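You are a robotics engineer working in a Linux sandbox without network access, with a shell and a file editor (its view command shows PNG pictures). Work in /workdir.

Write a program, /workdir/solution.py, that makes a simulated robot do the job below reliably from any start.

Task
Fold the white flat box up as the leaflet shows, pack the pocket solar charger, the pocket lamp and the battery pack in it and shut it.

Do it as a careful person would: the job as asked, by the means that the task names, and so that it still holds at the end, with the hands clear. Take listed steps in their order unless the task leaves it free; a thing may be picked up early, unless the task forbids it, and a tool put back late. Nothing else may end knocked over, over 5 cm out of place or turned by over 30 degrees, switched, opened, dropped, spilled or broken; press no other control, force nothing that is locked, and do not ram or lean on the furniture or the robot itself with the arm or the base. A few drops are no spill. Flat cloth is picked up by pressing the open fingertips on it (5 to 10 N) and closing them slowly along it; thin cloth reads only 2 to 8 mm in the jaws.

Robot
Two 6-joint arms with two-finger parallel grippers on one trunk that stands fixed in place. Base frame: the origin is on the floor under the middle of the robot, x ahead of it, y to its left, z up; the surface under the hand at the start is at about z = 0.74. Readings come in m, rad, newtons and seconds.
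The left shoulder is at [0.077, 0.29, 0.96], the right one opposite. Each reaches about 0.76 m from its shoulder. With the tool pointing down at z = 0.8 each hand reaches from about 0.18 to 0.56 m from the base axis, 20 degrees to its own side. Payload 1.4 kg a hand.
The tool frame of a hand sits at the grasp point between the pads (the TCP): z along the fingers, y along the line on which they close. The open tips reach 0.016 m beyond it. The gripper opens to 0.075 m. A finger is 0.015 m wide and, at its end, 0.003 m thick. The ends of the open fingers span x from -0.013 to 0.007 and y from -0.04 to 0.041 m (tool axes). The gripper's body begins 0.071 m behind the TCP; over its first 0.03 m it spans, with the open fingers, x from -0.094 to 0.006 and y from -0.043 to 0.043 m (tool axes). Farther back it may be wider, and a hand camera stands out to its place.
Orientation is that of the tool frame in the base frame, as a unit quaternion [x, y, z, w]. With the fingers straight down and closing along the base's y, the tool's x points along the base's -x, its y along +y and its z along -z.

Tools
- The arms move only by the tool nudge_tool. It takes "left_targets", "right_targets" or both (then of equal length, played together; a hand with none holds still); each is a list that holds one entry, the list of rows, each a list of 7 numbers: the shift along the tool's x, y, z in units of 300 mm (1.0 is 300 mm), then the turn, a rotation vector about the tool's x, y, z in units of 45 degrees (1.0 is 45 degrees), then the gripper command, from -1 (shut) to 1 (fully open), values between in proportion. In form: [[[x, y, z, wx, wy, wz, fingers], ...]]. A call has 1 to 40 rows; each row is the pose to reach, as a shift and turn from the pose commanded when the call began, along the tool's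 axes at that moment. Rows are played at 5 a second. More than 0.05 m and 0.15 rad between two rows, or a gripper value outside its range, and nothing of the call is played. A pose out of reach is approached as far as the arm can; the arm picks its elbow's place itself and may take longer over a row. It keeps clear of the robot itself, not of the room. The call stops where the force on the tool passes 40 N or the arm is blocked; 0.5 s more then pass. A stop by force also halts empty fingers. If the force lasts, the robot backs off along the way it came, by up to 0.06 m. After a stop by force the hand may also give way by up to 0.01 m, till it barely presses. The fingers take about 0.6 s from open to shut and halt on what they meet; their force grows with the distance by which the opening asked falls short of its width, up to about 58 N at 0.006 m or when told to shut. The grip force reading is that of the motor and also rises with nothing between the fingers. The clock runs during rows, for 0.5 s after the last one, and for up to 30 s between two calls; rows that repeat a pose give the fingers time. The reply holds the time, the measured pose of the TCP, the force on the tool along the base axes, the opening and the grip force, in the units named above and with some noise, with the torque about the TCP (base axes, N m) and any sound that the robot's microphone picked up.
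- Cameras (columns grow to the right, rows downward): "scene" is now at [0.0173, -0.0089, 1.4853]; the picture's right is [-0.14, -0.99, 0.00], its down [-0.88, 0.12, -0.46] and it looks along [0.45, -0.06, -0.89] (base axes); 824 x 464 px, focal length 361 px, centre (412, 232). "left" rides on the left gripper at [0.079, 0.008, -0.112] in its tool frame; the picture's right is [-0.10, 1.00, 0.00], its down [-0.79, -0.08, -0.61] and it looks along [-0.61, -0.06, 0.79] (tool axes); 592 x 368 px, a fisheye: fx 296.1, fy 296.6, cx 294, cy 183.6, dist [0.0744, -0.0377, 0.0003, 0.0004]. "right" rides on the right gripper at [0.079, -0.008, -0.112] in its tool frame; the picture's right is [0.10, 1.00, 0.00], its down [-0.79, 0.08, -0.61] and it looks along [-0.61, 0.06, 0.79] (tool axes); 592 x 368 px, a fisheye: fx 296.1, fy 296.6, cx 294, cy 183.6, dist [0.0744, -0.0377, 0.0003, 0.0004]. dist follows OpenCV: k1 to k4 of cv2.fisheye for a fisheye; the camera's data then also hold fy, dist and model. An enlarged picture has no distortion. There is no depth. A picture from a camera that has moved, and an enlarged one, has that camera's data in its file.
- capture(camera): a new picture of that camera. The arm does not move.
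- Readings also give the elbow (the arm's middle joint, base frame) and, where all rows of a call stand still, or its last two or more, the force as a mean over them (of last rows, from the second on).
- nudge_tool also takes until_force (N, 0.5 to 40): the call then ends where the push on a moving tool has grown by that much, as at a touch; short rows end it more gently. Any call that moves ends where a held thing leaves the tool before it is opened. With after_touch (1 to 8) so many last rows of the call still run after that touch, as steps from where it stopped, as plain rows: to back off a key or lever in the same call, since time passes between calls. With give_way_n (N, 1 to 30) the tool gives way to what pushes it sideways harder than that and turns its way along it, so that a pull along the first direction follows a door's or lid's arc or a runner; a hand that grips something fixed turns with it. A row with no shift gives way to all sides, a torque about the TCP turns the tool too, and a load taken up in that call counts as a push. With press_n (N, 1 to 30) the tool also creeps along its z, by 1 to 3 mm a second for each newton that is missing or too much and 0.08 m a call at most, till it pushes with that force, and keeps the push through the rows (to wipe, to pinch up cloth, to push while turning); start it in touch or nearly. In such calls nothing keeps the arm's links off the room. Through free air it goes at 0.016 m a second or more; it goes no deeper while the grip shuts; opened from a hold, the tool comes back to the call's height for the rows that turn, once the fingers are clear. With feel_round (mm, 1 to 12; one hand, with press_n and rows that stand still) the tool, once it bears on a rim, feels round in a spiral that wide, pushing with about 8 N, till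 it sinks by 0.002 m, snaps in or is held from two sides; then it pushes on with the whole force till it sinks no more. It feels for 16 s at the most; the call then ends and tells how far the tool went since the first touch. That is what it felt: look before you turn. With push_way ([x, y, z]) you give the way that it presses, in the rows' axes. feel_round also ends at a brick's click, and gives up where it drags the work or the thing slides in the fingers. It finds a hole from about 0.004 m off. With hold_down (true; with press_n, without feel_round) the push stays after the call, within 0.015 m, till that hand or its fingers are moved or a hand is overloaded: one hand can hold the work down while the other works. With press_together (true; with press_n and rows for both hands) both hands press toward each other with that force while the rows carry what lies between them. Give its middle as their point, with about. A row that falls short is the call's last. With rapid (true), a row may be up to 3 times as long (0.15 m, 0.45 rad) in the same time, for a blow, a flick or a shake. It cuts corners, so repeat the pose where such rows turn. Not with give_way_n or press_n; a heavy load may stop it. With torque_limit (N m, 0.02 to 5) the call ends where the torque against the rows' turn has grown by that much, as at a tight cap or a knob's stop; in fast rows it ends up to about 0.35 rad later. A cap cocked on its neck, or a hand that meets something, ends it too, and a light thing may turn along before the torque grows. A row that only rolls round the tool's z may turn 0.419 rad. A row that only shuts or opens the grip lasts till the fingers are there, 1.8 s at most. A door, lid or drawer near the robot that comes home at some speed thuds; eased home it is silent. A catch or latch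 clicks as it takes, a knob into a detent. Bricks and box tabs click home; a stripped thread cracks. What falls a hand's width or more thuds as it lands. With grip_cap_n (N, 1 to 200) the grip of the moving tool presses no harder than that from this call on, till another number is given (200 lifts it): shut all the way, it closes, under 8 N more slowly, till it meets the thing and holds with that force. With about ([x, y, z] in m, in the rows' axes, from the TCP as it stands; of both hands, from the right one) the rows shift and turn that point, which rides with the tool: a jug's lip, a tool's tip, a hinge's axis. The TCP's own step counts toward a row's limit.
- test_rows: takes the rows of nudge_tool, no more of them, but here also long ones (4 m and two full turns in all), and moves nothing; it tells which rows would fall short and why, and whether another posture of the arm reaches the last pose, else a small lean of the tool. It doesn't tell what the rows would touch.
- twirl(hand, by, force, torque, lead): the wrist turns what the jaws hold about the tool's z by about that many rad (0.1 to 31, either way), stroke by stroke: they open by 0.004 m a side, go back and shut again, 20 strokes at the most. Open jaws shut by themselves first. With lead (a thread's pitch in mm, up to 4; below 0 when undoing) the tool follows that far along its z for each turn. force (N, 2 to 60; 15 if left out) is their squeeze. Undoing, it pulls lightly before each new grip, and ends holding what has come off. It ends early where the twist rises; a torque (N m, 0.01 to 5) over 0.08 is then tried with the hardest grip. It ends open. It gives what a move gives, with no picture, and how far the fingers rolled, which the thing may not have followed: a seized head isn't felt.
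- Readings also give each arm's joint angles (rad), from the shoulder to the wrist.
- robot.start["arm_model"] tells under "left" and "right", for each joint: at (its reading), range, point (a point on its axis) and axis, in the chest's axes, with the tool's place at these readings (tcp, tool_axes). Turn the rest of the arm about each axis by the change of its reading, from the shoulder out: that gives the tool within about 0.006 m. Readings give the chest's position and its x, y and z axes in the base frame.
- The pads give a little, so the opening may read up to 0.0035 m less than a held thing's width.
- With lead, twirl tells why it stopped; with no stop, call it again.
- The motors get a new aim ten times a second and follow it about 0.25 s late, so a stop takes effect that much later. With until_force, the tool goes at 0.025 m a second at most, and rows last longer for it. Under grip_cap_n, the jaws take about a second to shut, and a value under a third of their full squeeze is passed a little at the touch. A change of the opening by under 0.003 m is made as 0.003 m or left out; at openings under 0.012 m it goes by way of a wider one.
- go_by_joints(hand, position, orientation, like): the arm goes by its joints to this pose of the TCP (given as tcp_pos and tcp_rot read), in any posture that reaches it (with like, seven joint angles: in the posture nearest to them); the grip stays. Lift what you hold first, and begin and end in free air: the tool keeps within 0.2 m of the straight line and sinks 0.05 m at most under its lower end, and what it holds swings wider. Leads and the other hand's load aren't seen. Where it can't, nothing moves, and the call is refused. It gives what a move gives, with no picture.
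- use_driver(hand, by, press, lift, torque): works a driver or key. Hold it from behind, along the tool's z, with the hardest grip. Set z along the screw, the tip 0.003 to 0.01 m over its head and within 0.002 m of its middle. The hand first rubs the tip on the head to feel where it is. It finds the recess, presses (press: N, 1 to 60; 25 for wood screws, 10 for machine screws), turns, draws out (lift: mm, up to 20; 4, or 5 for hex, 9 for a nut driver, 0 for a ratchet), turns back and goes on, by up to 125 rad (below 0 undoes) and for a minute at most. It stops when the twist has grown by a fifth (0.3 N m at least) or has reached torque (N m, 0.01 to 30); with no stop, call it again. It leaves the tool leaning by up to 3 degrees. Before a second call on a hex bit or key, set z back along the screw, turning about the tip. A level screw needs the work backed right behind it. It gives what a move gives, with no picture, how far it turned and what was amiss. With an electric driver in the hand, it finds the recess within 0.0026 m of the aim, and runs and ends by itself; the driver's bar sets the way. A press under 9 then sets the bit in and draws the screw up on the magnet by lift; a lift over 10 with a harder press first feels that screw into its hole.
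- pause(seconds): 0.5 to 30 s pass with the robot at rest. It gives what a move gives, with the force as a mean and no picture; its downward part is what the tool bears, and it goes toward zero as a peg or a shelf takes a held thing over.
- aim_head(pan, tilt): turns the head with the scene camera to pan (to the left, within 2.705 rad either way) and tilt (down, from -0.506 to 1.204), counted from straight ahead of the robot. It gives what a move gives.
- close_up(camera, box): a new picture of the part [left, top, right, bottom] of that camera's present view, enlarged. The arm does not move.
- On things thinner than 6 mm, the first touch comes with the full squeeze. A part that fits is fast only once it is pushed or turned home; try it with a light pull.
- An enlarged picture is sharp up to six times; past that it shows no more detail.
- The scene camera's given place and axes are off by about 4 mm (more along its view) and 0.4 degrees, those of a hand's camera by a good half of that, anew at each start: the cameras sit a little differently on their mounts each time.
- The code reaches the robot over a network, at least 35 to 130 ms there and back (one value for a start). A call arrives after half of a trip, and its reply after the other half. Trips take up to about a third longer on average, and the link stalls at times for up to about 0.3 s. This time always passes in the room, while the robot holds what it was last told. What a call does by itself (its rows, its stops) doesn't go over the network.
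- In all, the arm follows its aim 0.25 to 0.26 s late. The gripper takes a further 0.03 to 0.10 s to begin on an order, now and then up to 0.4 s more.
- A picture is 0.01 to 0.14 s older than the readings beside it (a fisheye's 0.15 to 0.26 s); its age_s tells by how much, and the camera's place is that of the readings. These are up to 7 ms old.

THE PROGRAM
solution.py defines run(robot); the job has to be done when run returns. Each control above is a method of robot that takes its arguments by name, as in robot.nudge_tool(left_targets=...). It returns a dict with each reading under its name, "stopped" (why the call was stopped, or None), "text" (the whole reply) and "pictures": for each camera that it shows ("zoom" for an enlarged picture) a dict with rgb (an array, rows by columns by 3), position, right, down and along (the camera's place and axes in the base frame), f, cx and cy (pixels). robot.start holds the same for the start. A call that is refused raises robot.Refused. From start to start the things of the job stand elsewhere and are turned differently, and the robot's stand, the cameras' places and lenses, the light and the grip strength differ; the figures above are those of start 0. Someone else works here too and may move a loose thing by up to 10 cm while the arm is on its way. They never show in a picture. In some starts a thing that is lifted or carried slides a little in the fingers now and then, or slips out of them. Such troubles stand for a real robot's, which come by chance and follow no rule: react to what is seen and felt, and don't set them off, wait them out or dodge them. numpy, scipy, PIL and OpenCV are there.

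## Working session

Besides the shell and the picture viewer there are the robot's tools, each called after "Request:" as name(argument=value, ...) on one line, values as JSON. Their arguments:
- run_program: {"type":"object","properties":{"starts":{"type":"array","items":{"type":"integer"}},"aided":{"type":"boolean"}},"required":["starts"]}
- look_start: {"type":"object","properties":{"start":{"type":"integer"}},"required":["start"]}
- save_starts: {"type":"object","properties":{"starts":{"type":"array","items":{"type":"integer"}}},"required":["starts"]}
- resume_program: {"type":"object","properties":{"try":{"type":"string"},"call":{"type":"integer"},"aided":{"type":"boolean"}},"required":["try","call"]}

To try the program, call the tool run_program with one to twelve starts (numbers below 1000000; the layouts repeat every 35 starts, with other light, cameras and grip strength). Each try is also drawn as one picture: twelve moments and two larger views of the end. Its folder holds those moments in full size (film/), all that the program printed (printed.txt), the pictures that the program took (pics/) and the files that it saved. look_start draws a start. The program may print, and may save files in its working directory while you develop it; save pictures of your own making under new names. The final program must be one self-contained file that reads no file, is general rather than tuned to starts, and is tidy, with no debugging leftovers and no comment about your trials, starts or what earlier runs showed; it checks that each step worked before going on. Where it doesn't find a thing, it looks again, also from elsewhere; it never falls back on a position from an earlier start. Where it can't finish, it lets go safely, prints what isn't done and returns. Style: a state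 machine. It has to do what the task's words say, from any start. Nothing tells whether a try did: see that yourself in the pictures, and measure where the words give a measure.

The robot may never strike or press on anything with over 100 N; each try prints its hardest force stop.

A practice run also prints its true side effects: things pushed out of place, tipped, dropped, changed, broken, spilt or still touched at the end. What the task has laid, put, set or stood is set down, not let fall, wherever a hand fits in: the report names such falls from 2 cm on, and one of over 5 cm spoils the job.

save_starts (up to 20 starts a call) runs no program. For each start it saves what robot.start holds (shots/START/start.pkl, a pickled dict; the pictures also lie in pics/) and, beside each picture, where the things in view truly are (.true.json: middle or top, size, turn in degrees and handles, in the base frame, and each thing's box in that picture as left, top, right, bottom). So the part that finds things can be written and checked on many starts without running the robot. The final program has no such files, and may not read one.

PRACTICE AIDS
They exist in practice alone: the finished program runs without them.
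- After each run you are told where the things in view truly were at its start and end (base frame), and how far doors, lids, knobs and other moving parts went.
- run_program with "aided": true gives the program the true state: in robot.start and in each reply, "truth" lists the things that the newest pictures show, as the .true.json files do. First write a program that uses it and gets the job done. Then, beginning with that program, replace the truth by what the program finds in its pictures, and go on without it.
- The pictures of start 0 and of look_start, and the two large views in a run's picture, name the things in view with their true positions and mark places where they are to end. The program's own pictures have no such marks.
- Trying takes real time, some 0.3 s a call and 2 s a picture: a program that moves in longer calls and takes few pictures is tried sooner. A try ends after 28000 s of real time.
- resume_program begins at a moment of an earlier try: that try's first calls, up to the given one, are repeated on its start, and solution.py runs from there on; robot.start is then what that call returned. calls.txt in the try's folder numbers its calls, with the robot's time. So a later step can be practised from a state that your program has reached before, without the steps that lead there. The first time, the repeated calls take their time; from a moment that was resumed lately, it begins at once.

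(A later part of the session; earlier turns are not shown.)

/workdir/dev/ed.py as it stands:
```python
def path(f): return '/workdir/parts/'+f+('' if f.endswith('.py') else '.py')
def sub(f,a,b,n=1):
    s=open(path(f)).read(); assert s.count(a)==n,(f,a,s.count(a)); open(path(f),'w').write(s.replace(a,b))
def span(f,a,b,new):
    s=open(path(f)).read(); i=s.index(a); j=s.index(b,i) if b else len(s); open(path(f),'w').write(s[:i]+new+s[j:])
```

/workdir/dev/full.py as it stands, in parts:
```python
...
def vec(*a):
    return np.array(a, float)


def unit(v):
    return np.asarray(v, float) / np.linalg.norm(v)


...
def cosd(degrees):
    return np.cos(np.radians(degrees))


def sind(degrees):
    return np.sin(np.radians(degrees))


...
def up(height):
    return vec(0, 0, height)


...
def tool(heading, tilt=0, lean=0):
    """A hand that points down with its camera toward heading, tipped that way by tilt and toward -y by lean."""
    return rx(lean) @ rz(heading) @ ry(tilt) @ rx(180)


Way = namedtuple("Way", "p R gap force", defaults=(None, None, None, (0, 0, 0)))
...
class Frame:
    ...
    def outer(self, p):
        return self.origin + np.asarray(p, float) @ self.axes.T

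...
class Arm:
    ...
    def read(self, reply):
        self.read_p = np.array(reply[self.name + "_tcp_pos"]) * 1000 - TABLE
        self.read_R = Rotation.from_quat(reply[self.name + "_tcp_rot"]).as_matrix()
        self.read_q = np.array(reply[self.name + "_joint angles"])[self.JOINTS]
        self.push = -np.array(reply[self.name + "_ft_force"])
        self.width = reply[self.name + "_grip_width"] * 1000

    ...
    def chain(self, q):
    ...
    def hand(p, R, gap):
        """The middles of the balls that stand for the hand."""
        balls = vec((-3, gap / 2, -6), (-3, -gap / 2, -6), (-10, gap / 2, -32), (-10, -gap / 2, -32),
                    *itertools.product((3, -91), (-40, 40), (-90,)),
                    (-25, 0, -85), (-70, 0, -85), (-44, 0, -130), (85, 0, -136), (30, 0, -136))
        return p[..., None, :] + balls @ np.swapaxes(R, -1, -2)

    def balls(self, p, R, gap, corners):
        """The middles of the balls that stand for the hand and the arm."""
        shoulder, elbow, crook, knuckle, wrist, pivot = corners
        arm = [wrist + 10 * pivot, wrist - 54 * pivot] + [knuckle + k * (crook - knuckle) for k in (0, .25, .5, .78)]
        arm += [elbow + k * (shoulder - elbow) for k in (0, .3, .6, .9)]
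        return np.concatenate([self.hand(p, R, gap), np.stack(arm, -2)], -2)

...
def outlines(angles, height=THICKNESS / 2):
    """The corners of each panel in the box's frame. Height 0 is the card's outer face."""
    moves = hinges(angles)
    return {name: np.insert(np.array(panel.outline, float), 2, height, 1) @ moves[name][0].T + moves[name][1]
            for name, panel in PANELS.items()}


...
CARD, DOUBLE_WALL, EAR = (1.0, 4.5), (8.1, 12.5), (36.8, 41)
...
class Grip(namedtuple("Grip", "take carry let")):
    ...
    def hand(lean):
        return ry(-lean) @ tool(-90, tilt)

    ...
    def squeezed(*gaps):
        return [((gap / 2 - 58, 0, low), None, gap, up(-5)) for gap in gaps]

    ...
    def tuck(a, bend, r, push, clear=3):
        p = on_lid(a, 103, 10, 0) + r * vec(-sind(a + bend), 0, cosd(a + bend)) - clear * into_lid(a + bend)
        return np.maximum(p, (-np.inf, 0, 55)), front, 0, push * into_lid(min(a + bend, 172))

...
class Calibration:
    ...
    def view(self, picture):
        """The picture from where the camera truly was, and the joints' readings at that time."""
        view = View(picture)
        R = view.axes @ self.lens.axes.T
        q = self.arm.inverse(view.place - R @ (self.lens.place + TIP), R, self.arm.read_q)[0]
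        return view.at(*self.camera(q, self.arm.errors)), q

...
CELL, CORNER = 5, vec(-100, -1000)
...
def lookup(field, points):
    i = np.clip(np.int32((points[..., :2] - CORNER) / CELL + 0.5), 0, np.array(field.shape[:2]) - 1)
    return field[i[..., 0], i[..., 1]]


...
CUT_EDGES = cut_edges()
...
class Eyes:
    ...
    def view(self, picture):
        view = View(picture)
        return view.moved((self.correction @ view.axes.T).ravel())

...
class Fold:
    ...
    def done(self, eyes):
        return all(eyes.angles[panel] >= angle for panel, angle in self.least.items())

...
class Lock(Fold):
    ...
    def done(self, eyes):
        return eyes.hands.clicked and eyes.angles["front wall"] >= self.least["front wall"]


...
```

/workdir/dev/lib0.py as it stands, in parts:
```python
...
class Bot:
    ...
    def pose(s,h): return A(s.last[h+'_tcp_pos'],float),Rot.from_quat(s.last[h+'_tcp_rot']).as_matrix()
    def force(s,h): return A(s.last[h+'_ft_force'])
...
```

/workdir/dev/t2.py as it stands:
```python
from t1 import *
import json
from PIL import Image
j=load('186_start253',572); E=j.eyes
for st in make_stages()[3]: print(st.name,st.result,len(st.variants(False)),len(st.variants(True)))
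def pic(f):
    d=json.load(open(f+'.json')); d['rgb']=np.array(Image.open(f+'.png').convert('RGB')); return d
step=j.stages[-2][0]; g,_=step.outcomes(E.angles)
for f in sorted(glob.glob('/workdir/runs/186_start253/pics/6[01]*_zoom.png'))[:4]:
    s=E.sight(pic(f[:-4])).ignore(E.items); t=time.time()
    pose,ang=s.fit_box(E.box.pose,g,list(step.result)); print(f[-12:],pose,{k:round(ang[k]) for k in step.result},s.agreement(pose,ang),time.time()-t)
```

```bash
cd /workdir; sed -E 's/ w([0-9]+)\.[0-9]/ w\1/g' runs/187_start253/trace.txt | cut -c1-150 | awk '/^== lw|^== l\/r[56] /{p=1} /^== (S|f|H|rw|sc|bp|wh|l\/r18)/{p=0} p'; awk 'length>120' parts/*.py | wc -l; awk 'length>120{print FILENAME": "FNR": "$0}' parts/*.py
```

```text
== lw/r20 #380 t778 [423.5 -95.   56.8] 11
  agree #385 0.94
  0 #385 r(165 127 37) F(0 0 0) w28 rbe 87 rs 89 iw 88 rfe 90 fw 89 wt 91 lfe 90 lbe 87 ls 89 lw 42 
  1 #386 r(166 107 18) F(-0 -1 -1) w1 lw 48 
  2 #388 r(167 87 23) F(2 -0 -4) w1 lw 102 
  3 #389 r(167 123 99) F(-1 -0 1) w30 lw 56 
  agree #391 0.94
  seen #392 [425.5 -93.5  56.8] lw55 
== l/r5 #511 t1036 [391.5  65.  -63.2] 17
  agree #517 0.94
  0 #517 l(-39 97 52) F(-0 0 -1) w30 r(213 0 51) F(-0 1 -0) w35  
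  1 #518 l(-16 98 33) F(1 -1 -9) w1 r(213 0 51) F(0 1 -0) w35  
  2 #519 l(-16 98 33) F(2 -0 -10) w1 r(207 2 19) F(-0 1 -3) w2  
  3 #521 l(-16 98 33) F(1 0 -10) w1 r(138 3 127) F(-1 1 1) w1 bw 41 lid 12 
  4 #522 l(-16 98 33) F(0 1 -10) w1 r(250 -48 14) F(-1 1 -1) w0 bw 15 lid 0 box(-0 3 1|0)
  5 #523 l(-16 98 33) F(1 0 -10) w1 r(45 -48 112) F(-2 -2 0) w0 rbe 90 lid 11 lbe 90 
  6 #524 l(-16 98 33) F(1 -1 -10) w1 r(36 -81 111) F(-2 -1 -1) w62 lid 20 
  7 #526 l(-16 98 33) F(2 -0 -11) w1 r(24 -83 97) F(-3 -1 -2) w62  
  8 #527 l(-50 117 74) F(1 2 -0) w24 r(26 -84 99) F(-1 1 -0) w62 bw 90 lid 18 box(-3 1 -2|0)
  9 #528 l(-50 125 80) F(-0 -0 0) w0 r(26 -84 99) F(-2 0 -0) w62  box(-3 1 -2|0)
  10 #531 l(14 120 95) F(0 -0 -0) w0 r(26 -84 99) F(-1 0 -0) w62  box(-3 1 -2|0)
  11 #532 l(5 86 89) F(3 -4 -2) w0 r(23 -63 98) F(-1 4 -3) w62 rw 98 lid 20 lw 105 box(-6 0 -3|0)
  12 #533 l(-1 85 84) F(2 -6 -0) w0 r(18 -61 96) F(-3 5 -6) w62 lid 24 box(-6 0 -3|0)
  13 #534 l(-9 85 73) F(1 -4 0) w0 r(12 -61 91) F(-1 6 -5) w62 rw 100 lid 32 box(-6 1 -3|0)
  14 #535 l(-16 85 64) F(2 -5 0) w0 r(7 -60 85) F(-2 8 -8) w62 lid 39 box(-6 1 -3|0)
  15 #536 l(-19 84 54) F(3 -4 1) w0 r(8 -60 78) F(-2 7 -7) w62 lid 54 box(-5 1 -3|0)
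  16 #537 l(-11 119 62) F(-0 -1 1) w0 r(-8 -71 70) F(-0 -1 -1) w62 rw 87 lw 88 box(-6 -1 -5|0)
  17 #539 l(-47 136 130) F(0 -0 0) w0 r(-11 -72 57) F(-1 -0 -3) w62 lid 67 box(-6 -1 -5|0)
  18 #541 r(-10 -73 57) F(0 -2 -3) w62  box(-6 -1 -5|0)
  19 #543  bw 84 lid 53 box(-6 -1 -5|0)
  agree #544 0.94
  seen #544 [387.5  69.  -68.9] bw84 lid58/53 fl75  s(3 -51 1) l(4 10 1) b(2 60 -2)
== l/r6 #544 t1109 [387.5  69.  -68.9] 25
  agree #550 0.89
  0 #550 l(-93 9 20) F(-1 2 -1) w0 r(19 -10 111) F(0 -2 0) w0  
  1 #551 l(-92 9 20) F(-0 1 0) w0 r(3 -9 99) F(-2 1 -2) w0  
  2 #552 l(-51 7 68) F(-0 -1 1) w0 r(3 -9 99) F(-1 -1 -2) w0  
  3 #553 l(-55 8 109) F(0 2 -0) w0 r(1 -10 97) F(-1 0 -2) w0  
  4 #555 l(-24 9 77) F(3 0 0) w0 r(-0 -10 95) F(-3 -0 -1) w0 lid 56 fl 129 
  5 #556 l(-29 11 64) F(2 1 -1) w0 r(-6 -10 86) F(-1 0 -2) w0 lid 66 
  6 #557 l(-33 10 59) F(2 1 1) w0 r(-9 -11 80) F(-1 1 -3) w0 lid 71 fl 123 
  7 #558 l(-41 8 55) F(2 -0 0) w0 r(-13 -10 71) F(-2 1 -2) w0 lid 77 fl 111 
  8 #560 r(-13 -11 70) F(-1 1 -2) w0 fl 93 
  9 #562 r(-14 -17 46) F(1 -2 -3) w0 bw 88 lid 93 fl 86 
  10 #563 r(-17 -10 147) F(1 0 0) w0  
  agree #565 0.92
  seen #565 [387.5  67.  -68.5] bw90 lid92 fl88 box(-3 0 -0|0) s(3 -51 1) l(4 10 1) b(2 60 -2)
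31
parts/10_base.py: 291:         return Way(self.points[0] * (1, 1, 0) + rz(swing * self.side) @ vec(280, 0, 320), tool(180 + swing * self.side, 25), 60)
parts/15_box.py: 36:             (108, 92), (109.5, 99), (113.8, 106), (122.5, 114.2), (133.2, 121.1), (148.2, 128.7), (183, 128.7), (197.5, 92)))
parts/15_box.py: 66:                              for outline in outlines(angles).values() for a, b in zip(outline, np.roll(outline, -1, 0))])
parts/20_skills.py: 222:         return p + gap / 2 * vec(cosd(lean), 0, sind(lean)), hand(lean), gap, (2.5 + push / 4) * n * (off == 0) - up(push)
parts/20_skills.py: 227:                 Beat(still(2) + pressed((-31, 20, 0, 27), (-27, 10, 3, 31)) + squeezed(25, 20, 15, 9, 9), step=4, when=jammed)]
parts/20_skills.py: 386:     lift = [((u, 10, z), None, 0, (push, 0, 0)) for u, z, push in ((-60, 22, 0.7), (-60, 50, 0.7), (-55, 58, 0), (-51, 70, 0))]
parts/20_skills.py: 392:             Beat([press(55, push) for push in (1.5, 1.5, 2, 2.5, 2.5)], [tuck(55, *bent) for bent in bends], step=4, wait=2),
parts/25_play.py: 49:             return Way(np.maximum(p, (-np.inf, -np.inf, over)) + up(rise) - pull * unit((p - arm.points[0]) * (1, 1, 0)), R)
parts/25_play.py: 54:         detours = itertools.chain([[]], ([midway(share, rise, pull) for share in shares] for (shares, rise), pull in bends),
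parts/28_view.py: 126:     DOUBT = np.r_[np.radians((1, 1.5, 1.5, 3, 3, 3)), 12, 12, 8, np.radians((1, 1, 1)), 2, 2, 2.5, np.radians((.3, .3, .3))]
parts/28_view.py: 128:     OWN_FINGERS = vec((9, -7, 2), (9, 7, 2), (9, 48, -85), (9, -48, -85), (-15, -7, 2), (-15, 7, 2), (-60, 30, -45), (-60, -30, -45))
parts/28_view.py: 166:         good = good[np.argsort(-(seen * np.minimum(1, 330 / np.linalg.norm(rim - self.lens.place, axis=-1)) ** 2).sum(1))[:120]]
parts/29_room.py: 66:         i = np.clip(np.int32((points - (*CORNER, 0)) / (CELL, CELL, self.LAYER) + 0.5), 0, np.array(self.space.shape) - 1)
parts/30_plan.py: 64:             return (np.minimum(space, lookup(room.inside, balls[:, :2]).min(1) - 3) if way.force[2] < -2.5 else space) / 2
parts/30_plan.py: 149:         rated = [(ease, self.touched(task, frame), task) for task in tasks for ease in self.ease(task, frame.pose, least)
parts/30_plan.py: 207:         mesh = grid(np.arange(220, 640, 20) + (pose[0] + 10) % 20 - 10, np.arange(-460, 260, 20) + (pose[1] + 10) % 20 - 10,
parts/30_plan.py: 254:                 if lookup(passed, points).min() < min(9, lookup(there, points).min() - 2) or lookup(end, points).min() < 15
parts/30_plan.py: 266:         rated = [(min(self.ease(task, frame.pose)[0], 2 * task.gap_to(frame.pose, clutter)[0] + 8), task) for task in tasks]
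parts/40_see.py: 14:                 if outward @ np.cross((*panel.axis, 0), up(-1))[:2] > -0.5 and not (name.endswith("side") and abs(outward[0]) > 0.5):
parts/40_see.py: 142:         area = cv2.mean(self.card, mask)[0] * cv2.countNonZero(mask) * ((frame.origin - view.place) @ view.axes[:, 2] / view.focal[0]) ** 2
parts/40_see.py: 143:         points = frame.outer(np.concatenate([p @ moves[name][0].T + moves[name][1] for name, (p, _) in CUT_EDGES.items()]))
parts/40_see.py: 160:         (pose, _), angles = max(((self.place_box(pose, angles), angles) for angles in guesses), key=lambda fit: fit[0][1])
parts/40_see.py: 163:             angles = max(trials, key=lambda trial: self.score(pose, hinges(trial)) - 0.5 * abs(trial[name] - angles[name]))
parts/40_see.py: 296:         """Break off over a thing that seems moved, unless a good look has already shown that this is just where it is."""
parts/40_see.py: 298:         if not before or np.linalg.norm(before.origin - frame.origin) > 4 or abs(sind(before.pose[2] - frame.pose[2])) > 0.07:
parts/40_see.py: 313:         if fit < 0.6 or np.linalg.norm(seen.origin - frame.origin) > 16 or (fit > 0.85 and abs(seen.pose[2] - frame.pose[2]) > 15):
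parts/50_job.py: 91:         holds = [grip_on_side(1, wall_grip(u, -97, tool(heading, state[1]), CARD)) for u, heading in ((25, 0), (-25, 180))]
parts/50_job.py: 141:                         for lean, tilt, front_lean, front_tilt in itertools.product((18, 36), (10, 28), (48, 38), (-8, 6))]
parts/50_job.py: 160:     flap_out = (90, 82, 87, 50), (90, 75, 87, 66), (90, 69, 87, 73), (84, 68, 87, 54), (84, 58, 86, 75), (88, 49, 85, 75)
parts/50_job.py: 252:         """Take the next step where the box lies. Else haul the box first, and before either move things out of the way."""
parts/50_job.py: 256:         stages = [steps for steps in ([step for step in stage if not step.done(eyes)] for stage in self.stages) if steps]
```

View /workdir/runs/187_start253/film.png

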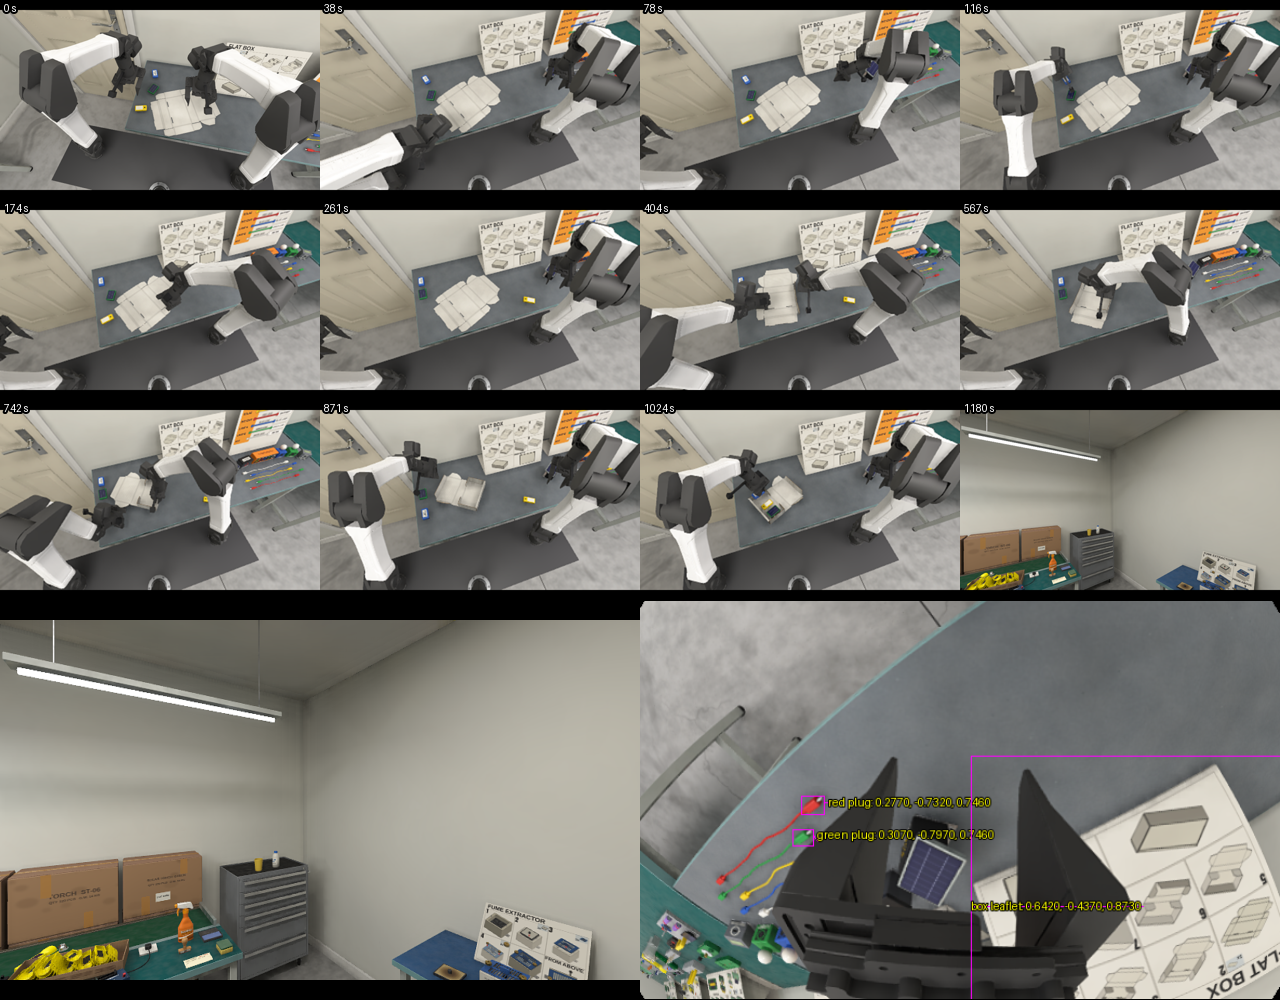

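```bash
cd /workdir/dev; cp full.py /tmp/full_before.py; cat > t0.py <<'E'
from ed import *
def brk(f,a,b,n):
    sub(f,a+' '+b,a+'\n'+' '*n+b)
brk('10_base','vec(280, 0, 320),','tool(180 + swing',19)
brk('15_box','(133.2, 121.1),','(148.2, 128.7)',12)
brk('15_box','for outline in outlines(angles).values()','for a, b in zip',29)
sub('20_skills','''        return p + gap / 2 * vec(cosd(lean), 0, sind(lean)), hand(lean), gap, (2.5 + push / 4) * n * (off == 0) - up(push)''',
'''        force = (2.5 + push / 4) * n * (off == 0) - up(push)
        return p + gap / 2 * vec(cosd(lean), 0, sind(lean)), hand(lean), gap, force''')
brk('20_skills','squeezed(25, 20, 15, 9, 9),','step=4, when=jammed',21)
brk('20_skills','(push, 0, 0))','for u, z, push in ((-60',12)
brk('20_skills','[tuck(55, *bent) for bent in bends],','step=4, wait=2',17)
sub('25_play','''            return Way(np.maximum(p, (-np.inf, -np.inf, over)) + up(rise) - pull * unit((p - arm.points[0]) * (1, 1, 0)), R)''',
'''            outward = unit((p - arm.points[0]) * (1, 1, 0))
            return Way(np.maximum(p, (-np.inf, -np.inf, over)) + up(rise) - pull * outward, R)''')
brk('25_play','itertools.chain([[]],','([midway',34)
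brk('28_view','np.radians((1, 1, 1)),','2, 2, 2.5',18)
brk('28_view','(9, -48, -85),','(-15, -7, 2)',22)
sub('28_view','''        good = good[np.argsort(-(seen * np.minimum(1, 330 / np.linalg.norm(rim - self.lens.place, axis=-1)) ** 2).sum(1))[:120]]''',
'''        sharpness = np.minimum(1, 330 / np.linalg.norm(rim - self.lens.place, axis=-1)) ** 2
        good = good[np.argsort(-(seen * sharpness).sum(1))[:120]]''')
sub('29_room','''        i = np.clip(np.int32((points - (*CORNER, 0)) / (CELL, CELL, self.LAYER) + 0.5), 0, np.array(self.space.shape) - 1)''',
'''        i = np.int32((points - (*CORNER, 0)) / (CELL, CELL, self.LAYER) + 0.5)
        i = np.clip(i, 0, np.array(self.space.shape) - 1)''')
sub('30_plan','''            return (np.minimum(space, lookup(room.inside, balls[:, :2]).min(1) - 3) if way.force[2] < -2.5 else space) / 2''',
'''            if way.force[2] < -2.5:
                space = np.minimum(space, lookup(room.inside, balls[:, :2]).min(1) - 3)
            return space / 2''')
sub('30_plan','''task) for task in tasks for ease in self.ease(task, frame.pose, least)
                 if ease > least]''','''task) for task in tasks
                 for ease in self.ease(task, frame.pose, least) if ease > least]''')
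brk('30_plan','(pose[0] + 10) % 20 - 10,','np.arange(-460',20)
sub('30_plan',''' - 2) or lookup(end, points).min() < 15
                or name in''',''' - 2)
                or lookup(end, points).min() < 15 or name in''')
brk('30_plan','clutter)[0] + 8), task)','for task in tasks]',17)
sub('40_see','''                if outward @ np.cross((*panel.axis, 0), up(-1))[:2] > -0.5 and not (name.endswith("side") and abs(outward[0]) > 0.5):''',
'''                own_crease = outward @ np.cross((*panel.axis, 0), up(-1))[:2] <= -0.5
                ear_crease = name.endswith("side") and abs(outward[0]) > 0.5
                if not own_crease and not ear_crease:''')
sub('40_see','''        area = cv2.mean(self.card, mask)[0] * cv2.countNonZero(mask) * ((frame.origin - view.place) @ view.axes[:, 2] / view.focal[0]) ** 2
        points = frame.outer(np.concatenate([p @ moves[name][0].T + moves[name][1] for name, (p, _) in CUT_EDGES.items()]))''',
'''        pixel = (frame.origin - view.place) @ view.axes[:, 2] / view.focal[0]
        area = cv2.mean(self.card, mask)[0] * cv2.countNonZero(mask) * pixel ** 2
        points = frame.outer(np.concatenate([p @ moves[name][0].T + moves[name][1]
                                             for name, (p, _) in CUT_EDGES.items()]))''')
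brk('40_see','for angles in guesses),','key=lambda fit: fit[0][1]',32)
sub('40_see','''            angles = max(trials, key=lambda trial:''','''            angles = max(trials,
                         key=lambda trial:''')
sub('40_see','''"""Break off over a thing that seems moved, unless a good look has already shown that this is just where it is."""''','''"""Break off over a thing that seems moved, unless a good look has already shown that it lies just there."""''')
sub('40_see','''        if not before or np.linalg.norm(before.origin - frame.origin) > 4 or abs(sind(before.pose[2] - frame.pose[2])) > 0.07:''',
'''        if (not before or np.linalg.norm(before.origin - frame.origin) > 4
                or abs(sind(before.pose[2] - frame.pose[2])) > 0.07):''')
sub('40_see','''        if fit < 0.6 or np.linalg.norm(seen.origin - frame.origin) > 16 or (fit > 0.85 and abs(seen.pose[2] - frame.pose[2]) > 15):''',
'''        turned = fit > 0.85 and abs(seen.pose[2] - frame.pose[2]) > 15
        if fit < 0.6 or np.linalg.norm(seen.origin - frame.origin) > 16 or turned:''')
brk('50_job','state[1]), CARD))','for u, heading in',17)
brk('50_job','for lean, tilt, front_lean, front_tilt','in itertools.product((18',24)
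sub('50_job','''(90, 82, 87, 50), (90, 75, 87, 66), (90, 69, 87, 73), (84, 68, 87, 54), (84, 58, 86, 75), (88, 49, 85, 75)''','''((90, 82, 87, 50), (90, 75, 87, 66), (90, 69, 87, 73),
                (84, 68, 87, 54), (84, 58, 86, 75), (88, 49, 85, 75))''')
sub('50_job','''"""Take the next step where the box lies. Else haul the box first, and before either move things out of the way."""''','''"""Take the next step where the box lies, or haul the box first. Before either, move what is in the way."""''')
sub('50_job','''        stages = [steps for steps in ([step for step in stage if not step.done(eyes)] for stage in self.stages) if steps]''',
'''        stages = list(filter(None, ([step for step in stage if not step.done(eyes)] for stage in self.stages)))''')
E
python3 t0.py; cd ..; python3 dev/build.py; python3 dev/build.py solution.py; awk 'length>120' solution.py | wc -l; python3 - <<'E'
import ast,difflib
a=ast.unparse(ast.parse(open('/tmp/full_before.py').read())).split('\n'); b=ast.unparse(ast.parse(open('/workdir/solution.py').read())).split('\n')
for l in difflib.unified_diff(a,b,lineterm='',n=0):
    if not l.startswith('@@'): print(l[:150])
E
python3 -c "import solution; print(solution.run)"; grep -n -E "open\(|pickle|truth|import " solution.py; cd dev; python3 t2.py | tail -2; python3 sim.py --help 2>&1 | tail -3
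```

```text
0
--- 
+++ 
-        return (p + gap / 2 * vec(cosd(lean), 0, sind(lean)), hand(lean), gap, (2.5 + push / 4) * n * (off == 0) - up(push))
+        force = (2.5 + push / 4) * n * (off == 0) - up(push)
+        return (p + gap / 2 * vec(cosd(lean), 0, sind(lean)), hand(lean), gap, force)
-            return Way(np.maximum(p, (-np.inf, -np.inf, over)) + up(rise) - pull * unit((p - arm.points[0]) * (1, 1, 0)), R)
+            outward = unit((p - arm.points[0]) * (1, 1, 0))
+            return Way(np.maximum(p, (-np.inf, -np.inf, over)) + up(rise) - pull * outward, R)
-        good = good[np.argsort(-(seen * np.minimum(1, 330 / np.linalg.norm(rim - self.lens.place, axis=-1)) ** 2).sum(1))[:120]]
+        sharpness = np.minimum(1, 330 / np.linalg.norm(rim - self.lens.place, axis=-1)) ** 2
+        good = good[np.argsort(-(seen * sharpness).sum(1))[:120]]
-        i = np.clip(np.int32((points - (*CORNER, 0)) / (CELL, CELL, self.LAYER) + 0.5), 0, np.array(self.space.shape) - 1)
+        i = np.int32((points - (*CORNER, 0)) / (CELL, CELL, self.LAYER) + 0.5)
+        i = np.clip(i, 0, np.array(self.space.shape) - 1)
-            return (np.minimum(space, lookup(room.inside, balls[:, :2]).min(1) - 3) if way.force[2] < -2.5 else space) / 2
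+            if way.force[2] < -2.5:
+                space = np.minimum(space, lookup(room.inside, balls[:, :2]).min(1) - 3)
+            return space / 2
-                if outward @ np.cross((*panel.axis, 0), up(-1))[:2] > -0.5 and (not (name.endswith('side') and abs(outward[0]) > 0.5)):
+                own_crease = outward @ np.cross((*panel.axis, 0), up(-1))[:2] <= -0.5
+                ear_crease = name.endswith('side') and abs(outward[0]) > 0.5
+                if not own_crease and (not ear_crease):
-        area = cv2.mean(self.card, mask)[0] * cv2.countNonZero(mask) * ((frame.origin - view.place) @ view.axes[:, 2] / view.focal[0]) ** 2
+        pixel = (frame.origin - view.place) @ view.axes[:, 2] / view.focal[0]
+        area = cv2.mean(self.card, mask)[0] * cv2.countNonZero(mask) * pixel ** 2
-        """Break off over a thing that seems moved, unless a good look has already shown that this is just where it is."""
+        """Break off over a thing that seems moved, unless a good look has already shown that it lies just there."""
-        if fit < 0.6 or np.linalg.norm(seen.origin - frame.origin) > 16 or (fit > 0.85 and abs(seen.pose[2] - frame.pose[2]) > 15):
+        turned = fit > 0.85 and abs(seen.pose[2] - frame.pose[2]) > 15
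+        if fit < 0.6 or np.linalg.norm(seen.origin - frame.origin) > 16 or turned:
-        """Take the next step where the box lies. Else haul the box first, and before either move things out of the way."""
+        """Take the next step where the box lies, or haul the box first. Before either, move what is in the way."""
-        stages = [steps for steps in ([step for step in stage if not step.done(eyes)] for stage in self.stages) if steps]
+        stages = list(filter(None, ([step for step in stage if not step.done(eyes)] for stage in self.stages)))
<function run at 0x7fe390d645e0>
7:import contextlib
8:import copy
9:import functools
10:import itertools
11:import re
12:from collections import namedtuple
14:import cv2
15:import numpy as np
16:from scipy import ndimage, optimize, sparse
17:from scipy.sparse.csgraph import dijkstra
18:from scipy.spatial import KDTree
19:from scipy.spatial.transform import Rotation
615_zoom.png [386.5 107.  -77.4] {'back wall': 51, 'lid': 39, 'left wing': 36, 'right wing': 59, 'flap': 89} 0.9424087123638694 0.8181943893432617
618_zoom.png [385.5 108.  -77.4] {'back wall': 51, 'lid': 39, 'left wing': 36, 'right wing': 58, 'flap': 88} 0.9463904964971063 0.7456731796264648
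    for t in p.imap(one,[(k,noise) for k in (list(map(int,sys.argv[1:])) or logs())]): print(t,flush=True)
                                             ~~~~^^^^^^^^^^^^^^^^^^^^^^^
ValueError: invalid literal for int() with base 10: '--help'
```

Request:
run_program(starts=[280,281,282,283,285,286,287,288,291,299,301,312])

```text
start 280: the program ran to its end; ended at 1107 s after 512 calls; force stops 0; side effects: none; picture: runs/188_start280/film.png
truly, at the start (base frame, m): white flat box middle [0.402, -0.12, 0.741], turned -92.0 degrees; pocket solar charger middle [0.283, 0.058, 0.748], turned -95.0 degrees; white flat box inside top [0.403, -0.12, 0.743], turned -92.0 degrees; pocket lamp middle [0.39, 0.094, 0.749], turned -91.0 degrees; battery pack middle [0.571, 0.057, 0.749], turned -32.0 degrees; white flat box front wall middle [0.322, -0.116, 0.741], turned to -0.0 degrees (shut 90.0, open 0.0); white flat box wall top middle [0.297, -0.115, 0.741], turned to -0.0 degrees (shut 90.0, open 0.0); white flat box inner wall middle [0.271, -0.114, 0.741], turned to -0.0 degrees (shut 90.0, open 0.0); white flat box left front ear middle [0.325, 0.003, 0.741], turned to -0.0 degrees (shut 90.0, open 0.0); white flat box right front ear middle [0.315, -0.235, 0.741], turned to -0.0 degrees (shut 90.0, open 0.0); white flat box left side middle [0.407, -0.001, 0.741], turned to 0.0 degrees (shut 90.0, open 0.0); white flat box right side middle [0.397, -0.239, 0.741], turned to 0.0 degrees (shut 90.0, open 0.0); white flat box back wall middle [0.481, -0.123, 0.741], turned to -0.0 degrees (shut 90.0, open 0.0); white flat box left back ear middle [0.485, -0.004, 0.741], turned to 0.0 degrees (shut 90.0, open 0.0); white flat box right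 back ear middle [0.475, -0.242, 0.741], turned to 0.0 degrees (shut 90.0, open 0.0); white flat box lid middle [0.555, -0.126, 0.741], turned to -0.0 degrees (shut 90.0, open 0.0)
truly, at the end (base frame, m): white flat box middle [0.376, -0.092, 0.741], turned -162.0 degrees; pocket solar charger middle [0.327, -0.112, 0.751], turned 19.0 degrees; white flat box inside top [0.376, -0.093, 0.743], turned -162.0 degrees; pocket lamp middle [0.382, -0.096, 0.752], turned 19.0 degrees; white flat box right back ear middle [0.325, -0.165, 0.764], turned to 89.8 degrees (shut 90.0, open 0.0); white flat box right lid wing middle [0.289, -0.124, 0.767], turned to 87.6 degrees (shut 90.0, open 0.0); white flat box right side middle [0.284, -0.122, 0.764], turned to 89.8 degrees (shut 90.0, open 0.0); white flat box back wall middle [0.394, -0.145, 0.764], turned to 90.3 degrees (shut 90.0, open 0.0); box leaflet middle [0.623, -0.565, 0.873], turned -95.0 degrees; white flat box lid middle [0.377, -0.096, 0.783], turned to 93.0 degrees (shut 90.0, open 0.0); red plug middle [0.277, -0.832, 0.746], turned 0.0 degrees; white flat box right front ear middle [0.294, -0.063, 0.764], turned to 89.6 degrees (shut 90.0, open 0.0)
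truly, parts that move: white flat box front wall turns from 90 (shut) to 0 (open) degrees: -0 at the start, -0.3 to 90.7 on the way, 89.3 at the end; white flat box wall top turns from 90 (shut) to 0 (open) degrees: -0 at the start, -0 to 98.4 on the way, 89.8 at the end; white flat box inner wall turns from 90 (shut) to 0 (open) degrees: -0 at the start, -0 to 110.2 on the way, 89.3 at the end; white flat box left front ear turns from 90 (shut) to 0 (open) degrees: -0 at the start, -28.8 to 152.7 on the way, 89.6 at the end; white flat box right front ear turns from 90 (shut) to 0 (open) degrees: -0 at the start, -29.2 to 152.5 on the way, 89.6 at the end; white flat box left side turns from 90 (shut) to 0 (open) degrees: 0 at the start, -0.2 to 147 on the way, 89.8 at the end; white flat box right side turns from 90 (shut) to 0 (open) degrees: 0 at the start, 0 to 147 on the way, 89.8 at the end; white flat box back wall turns from 90 (shut) to 0 (open) degrees: -0 at the start, -5 to 90.7 on the way, 90.3 at the end
The box is folded, packed and shut.

start 281: the program ran to its end; ended at 1113 s after 521 calls; force stops 0; side effects: none; picture: runs/188_start281/film.png
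truly, at the start (base frame, m): white flat box middle [0.478, -0.026, 0.741], turned -96.0 degrees; pocket solar charger middle [0.323, 0.115, 0.748], turned -90.0 degrees; white flat box inside top [0.48, -0.026, 0.743], turned -96.0 degrees; pocket lamp middle [0.53, 0.168, 0.749], turned -122.0 degrees; battery pack middle [0.634, 0.125, 0.749], turned -157.0 degrees; white flat box left front ear middle [0.41, 0.102, 0.741], turned to -0.0 degrees (shut 90.0, open 0.0); white flat box inner wall middle [0.349, -0.011, 0.741], turned to -0.0 degrees (shut 90.0, open 0.0); white flat box left side middle [0.492, 0.093, 0.741], turned to 0.0 degrees (shut 90.0, open 0.0); white flat box wall top middle [0.374, -0.014, 0.741], turned to -0.0 degrees (shut 90.0, open 0.0); white flat box right front ear middle [0.384, -0.135, 0.741], turned to -0.0 degrees (shut 90.0, open 0.0); white flat box front wall middle [0.4, -0.017, 0.741], turned to -0.0 degrees (shut 90.0, open 0.0); white flat box left back ear middle [0.57, 0.084, 0.741], turned to 0.0 degrees (shut 90.0, open 0.0); white flat box right side middle [0.465, -0.144, 0.741], turned to 0.0 degrees (shut 90.0, open 0.0); white flat box back wall middle [0.557, -0.034, 0.741], turned to -0.0 degrees (shut 90.0, open 0.0); white flat box right back ear middle [0.543, -0.152, 0.741], turned to 0.0 degrees (shut 90.0, open 0.0); white flat box left lid wing middle [0.645, 0.065, 0.741], turned to 0.0 degrees (shut 90.0, open 0.0)
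truly, at the end (base frame, m): white flat box middle [0.402, 0.0, 0.741], turned -34.0 degrees; white flat box inside top [0.403, 0.001, 0.743], turned -34.0 degrees; battery pack middle [0.363, 0.033, 0.752], turned 146.0 degrees; box leaflet middle [0.6, -0.428, 0.873], turned -83.0 degrees; white plug middle [0.447, -0.747, 0.746], turned 0.0 degrees
truly, parts that move: white flat box left front ear turns from 90 (shut) to 0 (open) degrees: -0 at the start, -19.2 to 151.9 on the way, 89.6 at the end; white flat box inner wall turns from 90 (shut) to 0 (open) degrees: -0 at the start, -0 to 108.4 on the way, 87.9 at the end; white flat box left side turns from 90 (shut) to 0 (open) degrees: 0 at the start, -0.1 to 143 on the way, 89.5 at the end; white flat box wall top turns from 90 (shut) to 0 (open) degrees: -0 at the start, -0 to 98.8 on the way, 91.2 at the end; white flat box right front ear turns from 90 (shut) to 0 (open) degrees: -0 at the start, -27.9 to 151.7 on the way, 89.6 at the end; white flat box front wall turns from 90 (shut) to 0 (open) degrees: -0 at the start, -0 to 90.7 on the way, 89.3 at the end; white flat box left back ear turns from 90 (shut) to 0 (open) degrees: 0 at the start, -19.2 to 151.5 on the way, 90.5 at the end; white flat box right side turns from 90 (shut) to 0 (open) degrees: 0 at the start, -0.1 to 146.8 on the way, 89.4 at the end
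The box is folded, packed and shut.

start 282: the program ran to its end; ended at 1089 s after 521 calls; force stops 0; side effects: none; picture: runs/188_start282/film.png
truly, at the start (base frame, m): white flat box middle [0.415, -0.119, 0.741], turned -20.0 degrees; pocket solar charger middle [0.282, 0.091, 0.748], turned 91.0 degrees; white flat box inside top [0.416, -0.117, 0.743], turned -20.0 degrees; pocket lamp middle [0.451, 0.192, 0.749], turned 73.0 degrees; battery pack middle [0.582, 0.136, 0.749], turned 128.0 degrees; white flat box left front ear middle [0.276, -0.155, 0.741], turned to -0.0 degrees (shut 90.0, open 0.0); white flat box left lid wing middle [0.367, 0.064, 0.741], turned to 0.0 degrees (shut 90.0, open 0.0); white flat box left side middle [0.303, -0.079, 0.741], turned to 0.0 degrees (shut 90.0, open 0.0); white flat box front wall middle [0.389, -0.194, 0.741], turned to -0.0 degrees (shut 90.0, open 0.0); white flat box wall top middle [0.38, -0.218, 0.741], turned to -0.0 degrees (shut 90.0, open 0.0); white flat box inner wall middle [0.371, -0.242, 0.741], turned to -0.0 degrees (shut 90.0, open 0.0); white flat box lid flap middle [0.491, 0.091, 0.741], turned to 0.0 degrees (shut 90.0, open 0.0); white flat box left back ear middle [0.33, -0.005, 0.741], turned to 0.0 degrees (shut 90.0, open 0.0); white flat box lid middle [0.468, 0.025, 0.741], turned to -0.0 degrees (shut 90.0, open 0.0); white flat box back wall middle [0.442, -0.044, 0.741], turned to -0.0 degrees (shut 90.0, open 0.0); white flat box right front ear middle [0.5, -0.236, 0.741], turned to -0.0 degrees (shut 90.0, open 0.0)
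truly, at the end (base frame, m): white flat box middle [0.387, 0.004, 0.741], turned -168.0 degrees; white flat box inside top [0.387, 0.002, 0.743], turned -168.0 degrees; pocket lamp middle [0.393, -0.002, 0.752], turned 12.0 degrees; battery pack middle [0.445, 0.009, 0.752], turned 11.0 degrees; red plug middle [0.277, -0.732, 0.746], turned 0.0 degrees; yellow plug middle [0.337, -0.727, 0.746], turned 0.0 degrees; box leaflet middle [0.597, -0.485, 0.873], turned -91.0 degrees; green plug middle [0.307, -0.797, 0.746], turned 0.0 degrees
truly, parts that move: white flat box left front ear turns from 90 (shut) to 0 (open) degrees: -0 at the start, -13.4 to 151.5 on the way, 89.6 at the end; white flat box left lid wing turns from 90 (shut) to 0 (open) degrees: 0 at the start, 0 to 105 on the way, 87.5 at the end; white flat box left side turns from 90 (shut) to 0 (open) degrees: 0 at the start, -1.2 to 140.8 on the way, 89.3 at the end; white flat box front wall turns from 90 (shut) to 0 (open) degrees: -0 at the start, -0 to 91.8 on the way, 89.3 at the end; white flat box wall top turns from 90 (shut) to 0 (open) degrees: -0 at the start, -0 to 98.3 on the way, 89.3 at the end; white flat box inner wall turns from 90 (shut) to 0 (open) degrees: -0 at the start, -0 to 110.9 on the way, 89.8 at the end; white flat box lid flap turns from 90 (shut) to 0 (open) degrees: 0 at the start, 0 to 137.6 on the way, 86.3 at the end; white flat box left back ear turns from 90 (shut) to 0 (open) degrees: 0 at the start, -13.3 to 151.9 on the way, 90 at the end
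While in 'fold': a pose was out of reach.
The box is folded, packed and shut.

start 283: the program ran to its end; ended at 1137 s after 539 calls; force stops 0; side effects: none; picture: runs/188_start283/film.png
truly, at the start (base frame, m): white flat box middle [0.417, -0.206, 0.741], turned -78.0 degrees; pocket solar charger middle [0.338, 0.082, 0.748], turned -82.0 degrees; white flat box inside top [0.419, -0.205, 0.743], turned -78.0 degrees; pocket lamp middle [0.36, -0.007, 0.749], turned -152.0 degrees; battery pack middle [0.615, 0.063, 0.749], turned -157.0 degrees; white flat box wall top middle [0.314, -0.228, 0.741], turned to -0.0 degrees (shut 90.0, open 0.0); white flat box inner wall middle [0.289, -0.233, 0.741], turned to -0.0 degrees (shut 90.0, open 0.0); white flat box front wall middle [0.339, -0.222, 0.741], turned to -0.0 degrees (shut 90.0, open 0.0); white flat box right front ear middle [0.362, -0.339, 0.741], turned to -0.0 degrees (shut 90.0, open 0.0); white flat box left front ear middle [0.312, -0.106, 0.741], turned to -0.0 degrees (shut 90.0, open 0.0); white flat box right side middle [0.442, -0.322, 0.741], turned to 0.0 degrees (shut 90.0, open 0.0); white flat box left side middle [0.392, -0.089, 0.741], turned to 0.0 degrees (shut 90.0, open 0.0); white flat box back wall middle [0.494, -0.189, 0.741], turned to -0.0 degrees (shut 90.0, open 0.0); white flat box left back ear middle [0.469, -0.073, 0.741], turned to 0.0 degrees (shut 90.0, open 0.0); white flat box right back ear middle [0.519, -0.306, 0.741], turned to 0.0 degrees (shut 90.0, open 0.0); white flat box lid middle [0.567, -0.174, 0.741], turned to -0.0 degrees (shut 90.0, open 0.0)
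truly, at the end (base frame, m): white flat box middle [0.412, -0.11, 0.741], turned -161.0 degrees; white flat box inside top [0.413, -0.111, 0.743], turned -161.0 degrees; battery pack middle [0.468, -0.097, 0.752], turned 19.0 degrees; white flat box right back ear middle [0.362, -0.183, 0.764], turned to 91.2 degrees (shut 90.0, open 0.0); white flat box right lid wing middle [0.326, -0.144, 0.768], turned to 87.6 degrees (shut 90.0, open 0.0); white flat box right side middle [0.321, -0.142, 0.764], turned to 89.5 degrees (shut 90.0, open 0.0); white flat box back wall middle [0.431, -0.164, 0.764], turned to 88.6 degrees (shut 90.0, open 0.0); white flat box lid middle [0.414, -0.115, 0.785], turned to 93.4 degrees (shut 90.0, open 0.0); box leaflet middle [0.668, -0.542, 0.873], turned -85.0 degrees
truly, parts that move: white flat box wall top turns from 90 (shut) to 0 (open) degrees: -0 at the start, -0 to 98.6 on the way, 89.6 at the end; white flat box inner wall turns from 90 (shut) to 0 (open) degrees: -0 at the start, -0 to 108.7 on the way, 89.5 at the end; white flat box front wall turns from 90 (shut) to 0 (open) degrees: -0 at the start, -0.3 to 90.8 on the way, 89.3 at the end; white flat box right front ear turns from 90 (shut) to 0 (open) degrees: -0 at the start, -20.2 to 151.1 on the way, 89.6 at the end; white flat box left front ear turns from 90 (shut) to 0 (open) degrees: -0 at the start, -27.9 to 151.9 on the way, 89.6 at the end; white flat box right side turns from 90 (shut) to 0 (open) degrees: 0 at the start, 0 to 143.4 on the way, 89.5 at the end; white flat box left side turns from 90 (shut) to 0 (open) degrees: 0 at the start, -2 to 146.8 on the way, 89.7 at the end; white flat box back wall turns from 90 (shut) to 0 (open) degrees: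 -0 at the start, -6.2 to 90.5 on the way, 88.6 at the end
The box is folded, packed and shut.

start 285: the program ran to its end; ended at 1089 s after 511 calls; force stops 0; side effects: none; picture: runs/188_start285/film.png
truly, at the start (base frame, m): white flat box middle [0.46, -0.094, 0.741], turned -86.0 degrees; pocket solar charger middle [0.33, 0.19, 0.748], turned 44.0 degrees; white flat box inside top [0.461, -0.093, 0.743], turned -86.0 degrees; pocket lamp middle [0.472, 0.13, 0.749], turned -44.0 degrees; battery pack middle [0.594, 0.134, 0.749], turned 31.0 degrees; white flat box inner wall middle [0.33, -0.104, 0.741], turned to -0.0 degrees (shut 90.0, open 0.0); white flat box wall top middle [0.355, -0.102, 0.741], turned to -0.0 degrees (shut 90.0, open 0.0); white flat box front wall middle [0.381, -0.1, 0.741], turned to -0.0 degrees (shut 90.0, open 0.0); white flat box left front ear middle [0.369, 0.019, 0.741], turned to -0.0 degrees (shut 90.0, open 0.0); white flat box left side middle [0.45, 0.025, 0.741], turned to 0.0 degrees (shut 90.0, open 0.0); white flat box right front ear middle [0.388, -0.219, 0.741], turned to 0.0 degrees (shut 90.0, open 0.0); white flat box left back ear middle [0.529, 0.031, 0.741], turned to 0.0 degrees (shut 90.0, open 0.0); white flat box right side middle [0.469, -0.212, 0.741], turned to -0.0 degrees (shut 90.0, open 0.0); white flat box back wall middle [0.539, -0.087, 0.741], turned to 0.0 degrees (shut 90.0, open 0.0); white flat box right back ear middle [0.547, -0.206, 0.741], turned to 0.0 degrees (shut 90.0, open 0.0); white flat box left lid wing middle [0.607, 0.027, 0.741], turned to 0.0 degrees (shut 90.0, open 0.0)
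truly, at the end (base frame, m): white flat box middle [0.37, -0.081, 0.741], turned -37.0 degrees; white flat box inside top [0.371, -0.079, 0.743], turned -37.0 degrees; battery pack middle [0.329, -0.04, 0.752], turned -37.0 degrees; box leaflet middle [0.622, -0.44, 0.873], turned -84.0 degrees; white plug middle [0.447, -0.747, 0.746], turned 0.0 degrees; white flat box wall top middle [0.338, -0.123, 0.786], turned to 91.3 degrees (shut 90.0, open 0.0); white flat box front wall middle [0.336, -0.126, 0.764], turned to 89.4 degrees (shut 90.0, open 0.0); white flat box inner wall middle [0.34, -0.12, 0.764], turned to 87.8 degrees (shut 90.0, open 0.0); white flat box lid flap middle [0.342, -0.117, 0.764], turned to 86.1 degrees (shut 90.0, open 0.0); white flat box right side middle [0.447, -0.139, 0.764], turned to 89.6 degrees (shut 90.0, open 0.0); white flat box right lid wing middle [0.446, -0.134, 0.768], turned to 87.6 degrees (shut 90.0, open 0.0); white flat box left front ear middle [0.284, -0.082, 0.764], turned to 89.6 degrees (shut 90.0, open 0.0)
truly, parts that move: white flat box inner wall turns from 90 (shut) to 0 (open) degrees: -0 at the start, -0 to 110 on the way, 87.8 at the end; white flat box wall top turns from 90 (shut) to 0 (open) degrees: -0 at the start, -0 to 98.5 on the way, 91.3 at the end; white flat box front wall turns from 90 (shut) to 0 (open) degrees: -0 at the start, -0 to 91 on the way, 89.4 at the end; white flat box left front ear turns from 90 (shut) to 0 (open) degrees: -0 at the start, -25.8 to 151.4 on the way, 89.6 at the end; white flat box left side turns from 90 (shut) to 0 (open) degrees: 0 at the start, -0.4 to 145.4 on the way, 89.6 at the end; white flat box right front ear turns from 90 (shut) to 0 (open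) degrees: 0 at the start, -23.9 to 152.4 on the way, 89.6 at the end; white flat box left back ear turns from 90 (shut) to 0 (open) degrees: 0 at the start, -25.8 to 151.7 on the way, 91.9 at the end; white flat box right side turns from 90 (shut) to 0 (open) degrees: -0 at the start, -0 to 144.7 on the way, 89.6 at the end
The box is folded, packed and shut.

start 286: the program ran to its end; ended at 1055 s after 505 calls; force stops 0; side effects: none; picture: runs/188_start286/film.png
truly, at the start (base frame, m): white flat box middle [0.385, -0.059, 0.741], turned 170.0 degrees; pocket solar charger middle [0.288, 0.149, 0.748], turned -147.0 degrees; white flat box inside top [0.384, -0.061, 0.743], turned 170.0 degrees; pocket lamp middle [0.398, 0.201, 0.749], turned 79.0 degrees; battery pack middle [0.577, 0.139, 0.749], turned -142.0 degrees; white flat box right back ear middle [0.254, -0.116, 0.741], turned to 0.0 degrees (shut 90.0, open 0.0); white flat box back wall middle [0.371, -0.137, 0.741], turned to -0.0 degrees (shut 90.0, open 0.0); white flat box right side middle [0.267, -0.039, 0.741], turned to 0.0 degrees (shut 90.0, open 0.0); white flat box right lid wing middle [0.251, -0.194, 0.741], turned to 0.0 degrees (shut 90.0, open 0.0); white flat box lid middle [0.358, -0.21, 0.741], turned to -0.0 degrees (shut 90.0, open 0.0); white flat box front wall middle [0.398, 0.019, 0.741], turned to -0.0 degrees (shut 90.0, open 0.0); white flat box right front ear middle [0.281, 0.042, 0.741], turned to -0.0 degrees (shut 90.0, open 0.0); white flat box lid flap middle [0.346, -0.279, 0.741], turned to 0.0 degrees (shut 90.0, open 0.0); white flat box left back ear middle [0.488, -0.157, 0.741], turned to 0.0 degrees (shut 90.0,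 open 0.0); white flat box wall top middle [0.403, 0.044, 0.741], turned to -0.0 degrees (shut 90.0, open 0.0); white flat box left lid wing middle [0.464, -0.231, 0.741], turned to 0.0 degrees (shut 90.0, open 0.0)
truly, at the end (base frame, m): white flat box middle [0.388, 0.048, 0.741], turned -160.0 degrees; pocket solar charger middle [0.339, 0.031, 0.751], turned 21.0 degrees; white flat box inside top [0.389, 0.046, 0.743], turned -160.0 degrees; pocket lamp middle [0.393, 0.049, 0.752], turned 20.0 degrees; battery pack middle [0.44, 0.069, 0.752], turned -161.0 degrees; red plug middle [0.277, -0.732, 0.746], turned 0.0 degrees; green plug middle [0.307, -0.797, 0.746], turned 0.0 degrees; box leaflet middle [0.631, -0.386, 0.873], turned -85.0 degrees; white flat box wall top middle [0.37, 0.098, 0.787], turned to 89.5 degrees (shut 90.0, open 0.0); white flat box front wall middle [0.369, 0.102, 0.764], turned to 89.3 degrees (shut 90.0, open 0.0); white flat box inner wall middle [0.372, 0.095, 0.764], turned to 89.6 degrees (shut 90.0, open 0.0); white flat box right front ear middle [0.306, 0.075, 0.764], turned to 89.6 degrees (shut 90.0, open 0.0); white flat box lid flap middle [0.373, 0.091, 0.762], turned to 85.3 degrees (shut 90.0, open 0.0)
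truly, parts that move: white flat box right back ear turns from 90 (shut) to 0 (open) degrees: 0 at the start, -22.5 to 151.9 on the way, 90.9 at the end; white flat box back wall turns from 90 (shut) to 0 (open) degrees: -0 at the start, -3.7 to 90.6 on the way, 88.8 at the end; white flat box right side turns from 90 (shut) to 0 (open) degrees: 0 at the start, -0.8 to 144.3 on the way, 89.7 at the end; white flat box right lid wing turns from 90 (shut) to 0 (open) degrees: 0 at the start, 0 to 104.1 on the way, 87.6 at the end; white flat box lid turns from 90 (shut) to 0 (open) degrees: -0 at the start, -4.9 to 94.6 on the way, 94.6 at the end; white flat box front wall turns from 90 (shut) to 0 (open) degrees: -0 at the start, -0.5 to 90.9 on the way, 89.3 at the end; white flat box right front ear turns from 90 (shut) to 0 (open) degrees: -0 at the start, -22.6 to 150.9 on the way, 89.6 at the end; white flat box lid flap turns from 90 (shut) to 0 (open) degrees: 0 at the start, 0 to 138.6 on the way, 85.3 at the end
While in 'shift': the solar charger seems to have been moved.
The box is folded, packed and shut.

start 287: the program ran to its end; ended at 1142 s after 548 calls; force stops 0; side effects: none; picture: runs/188_start287/film.png
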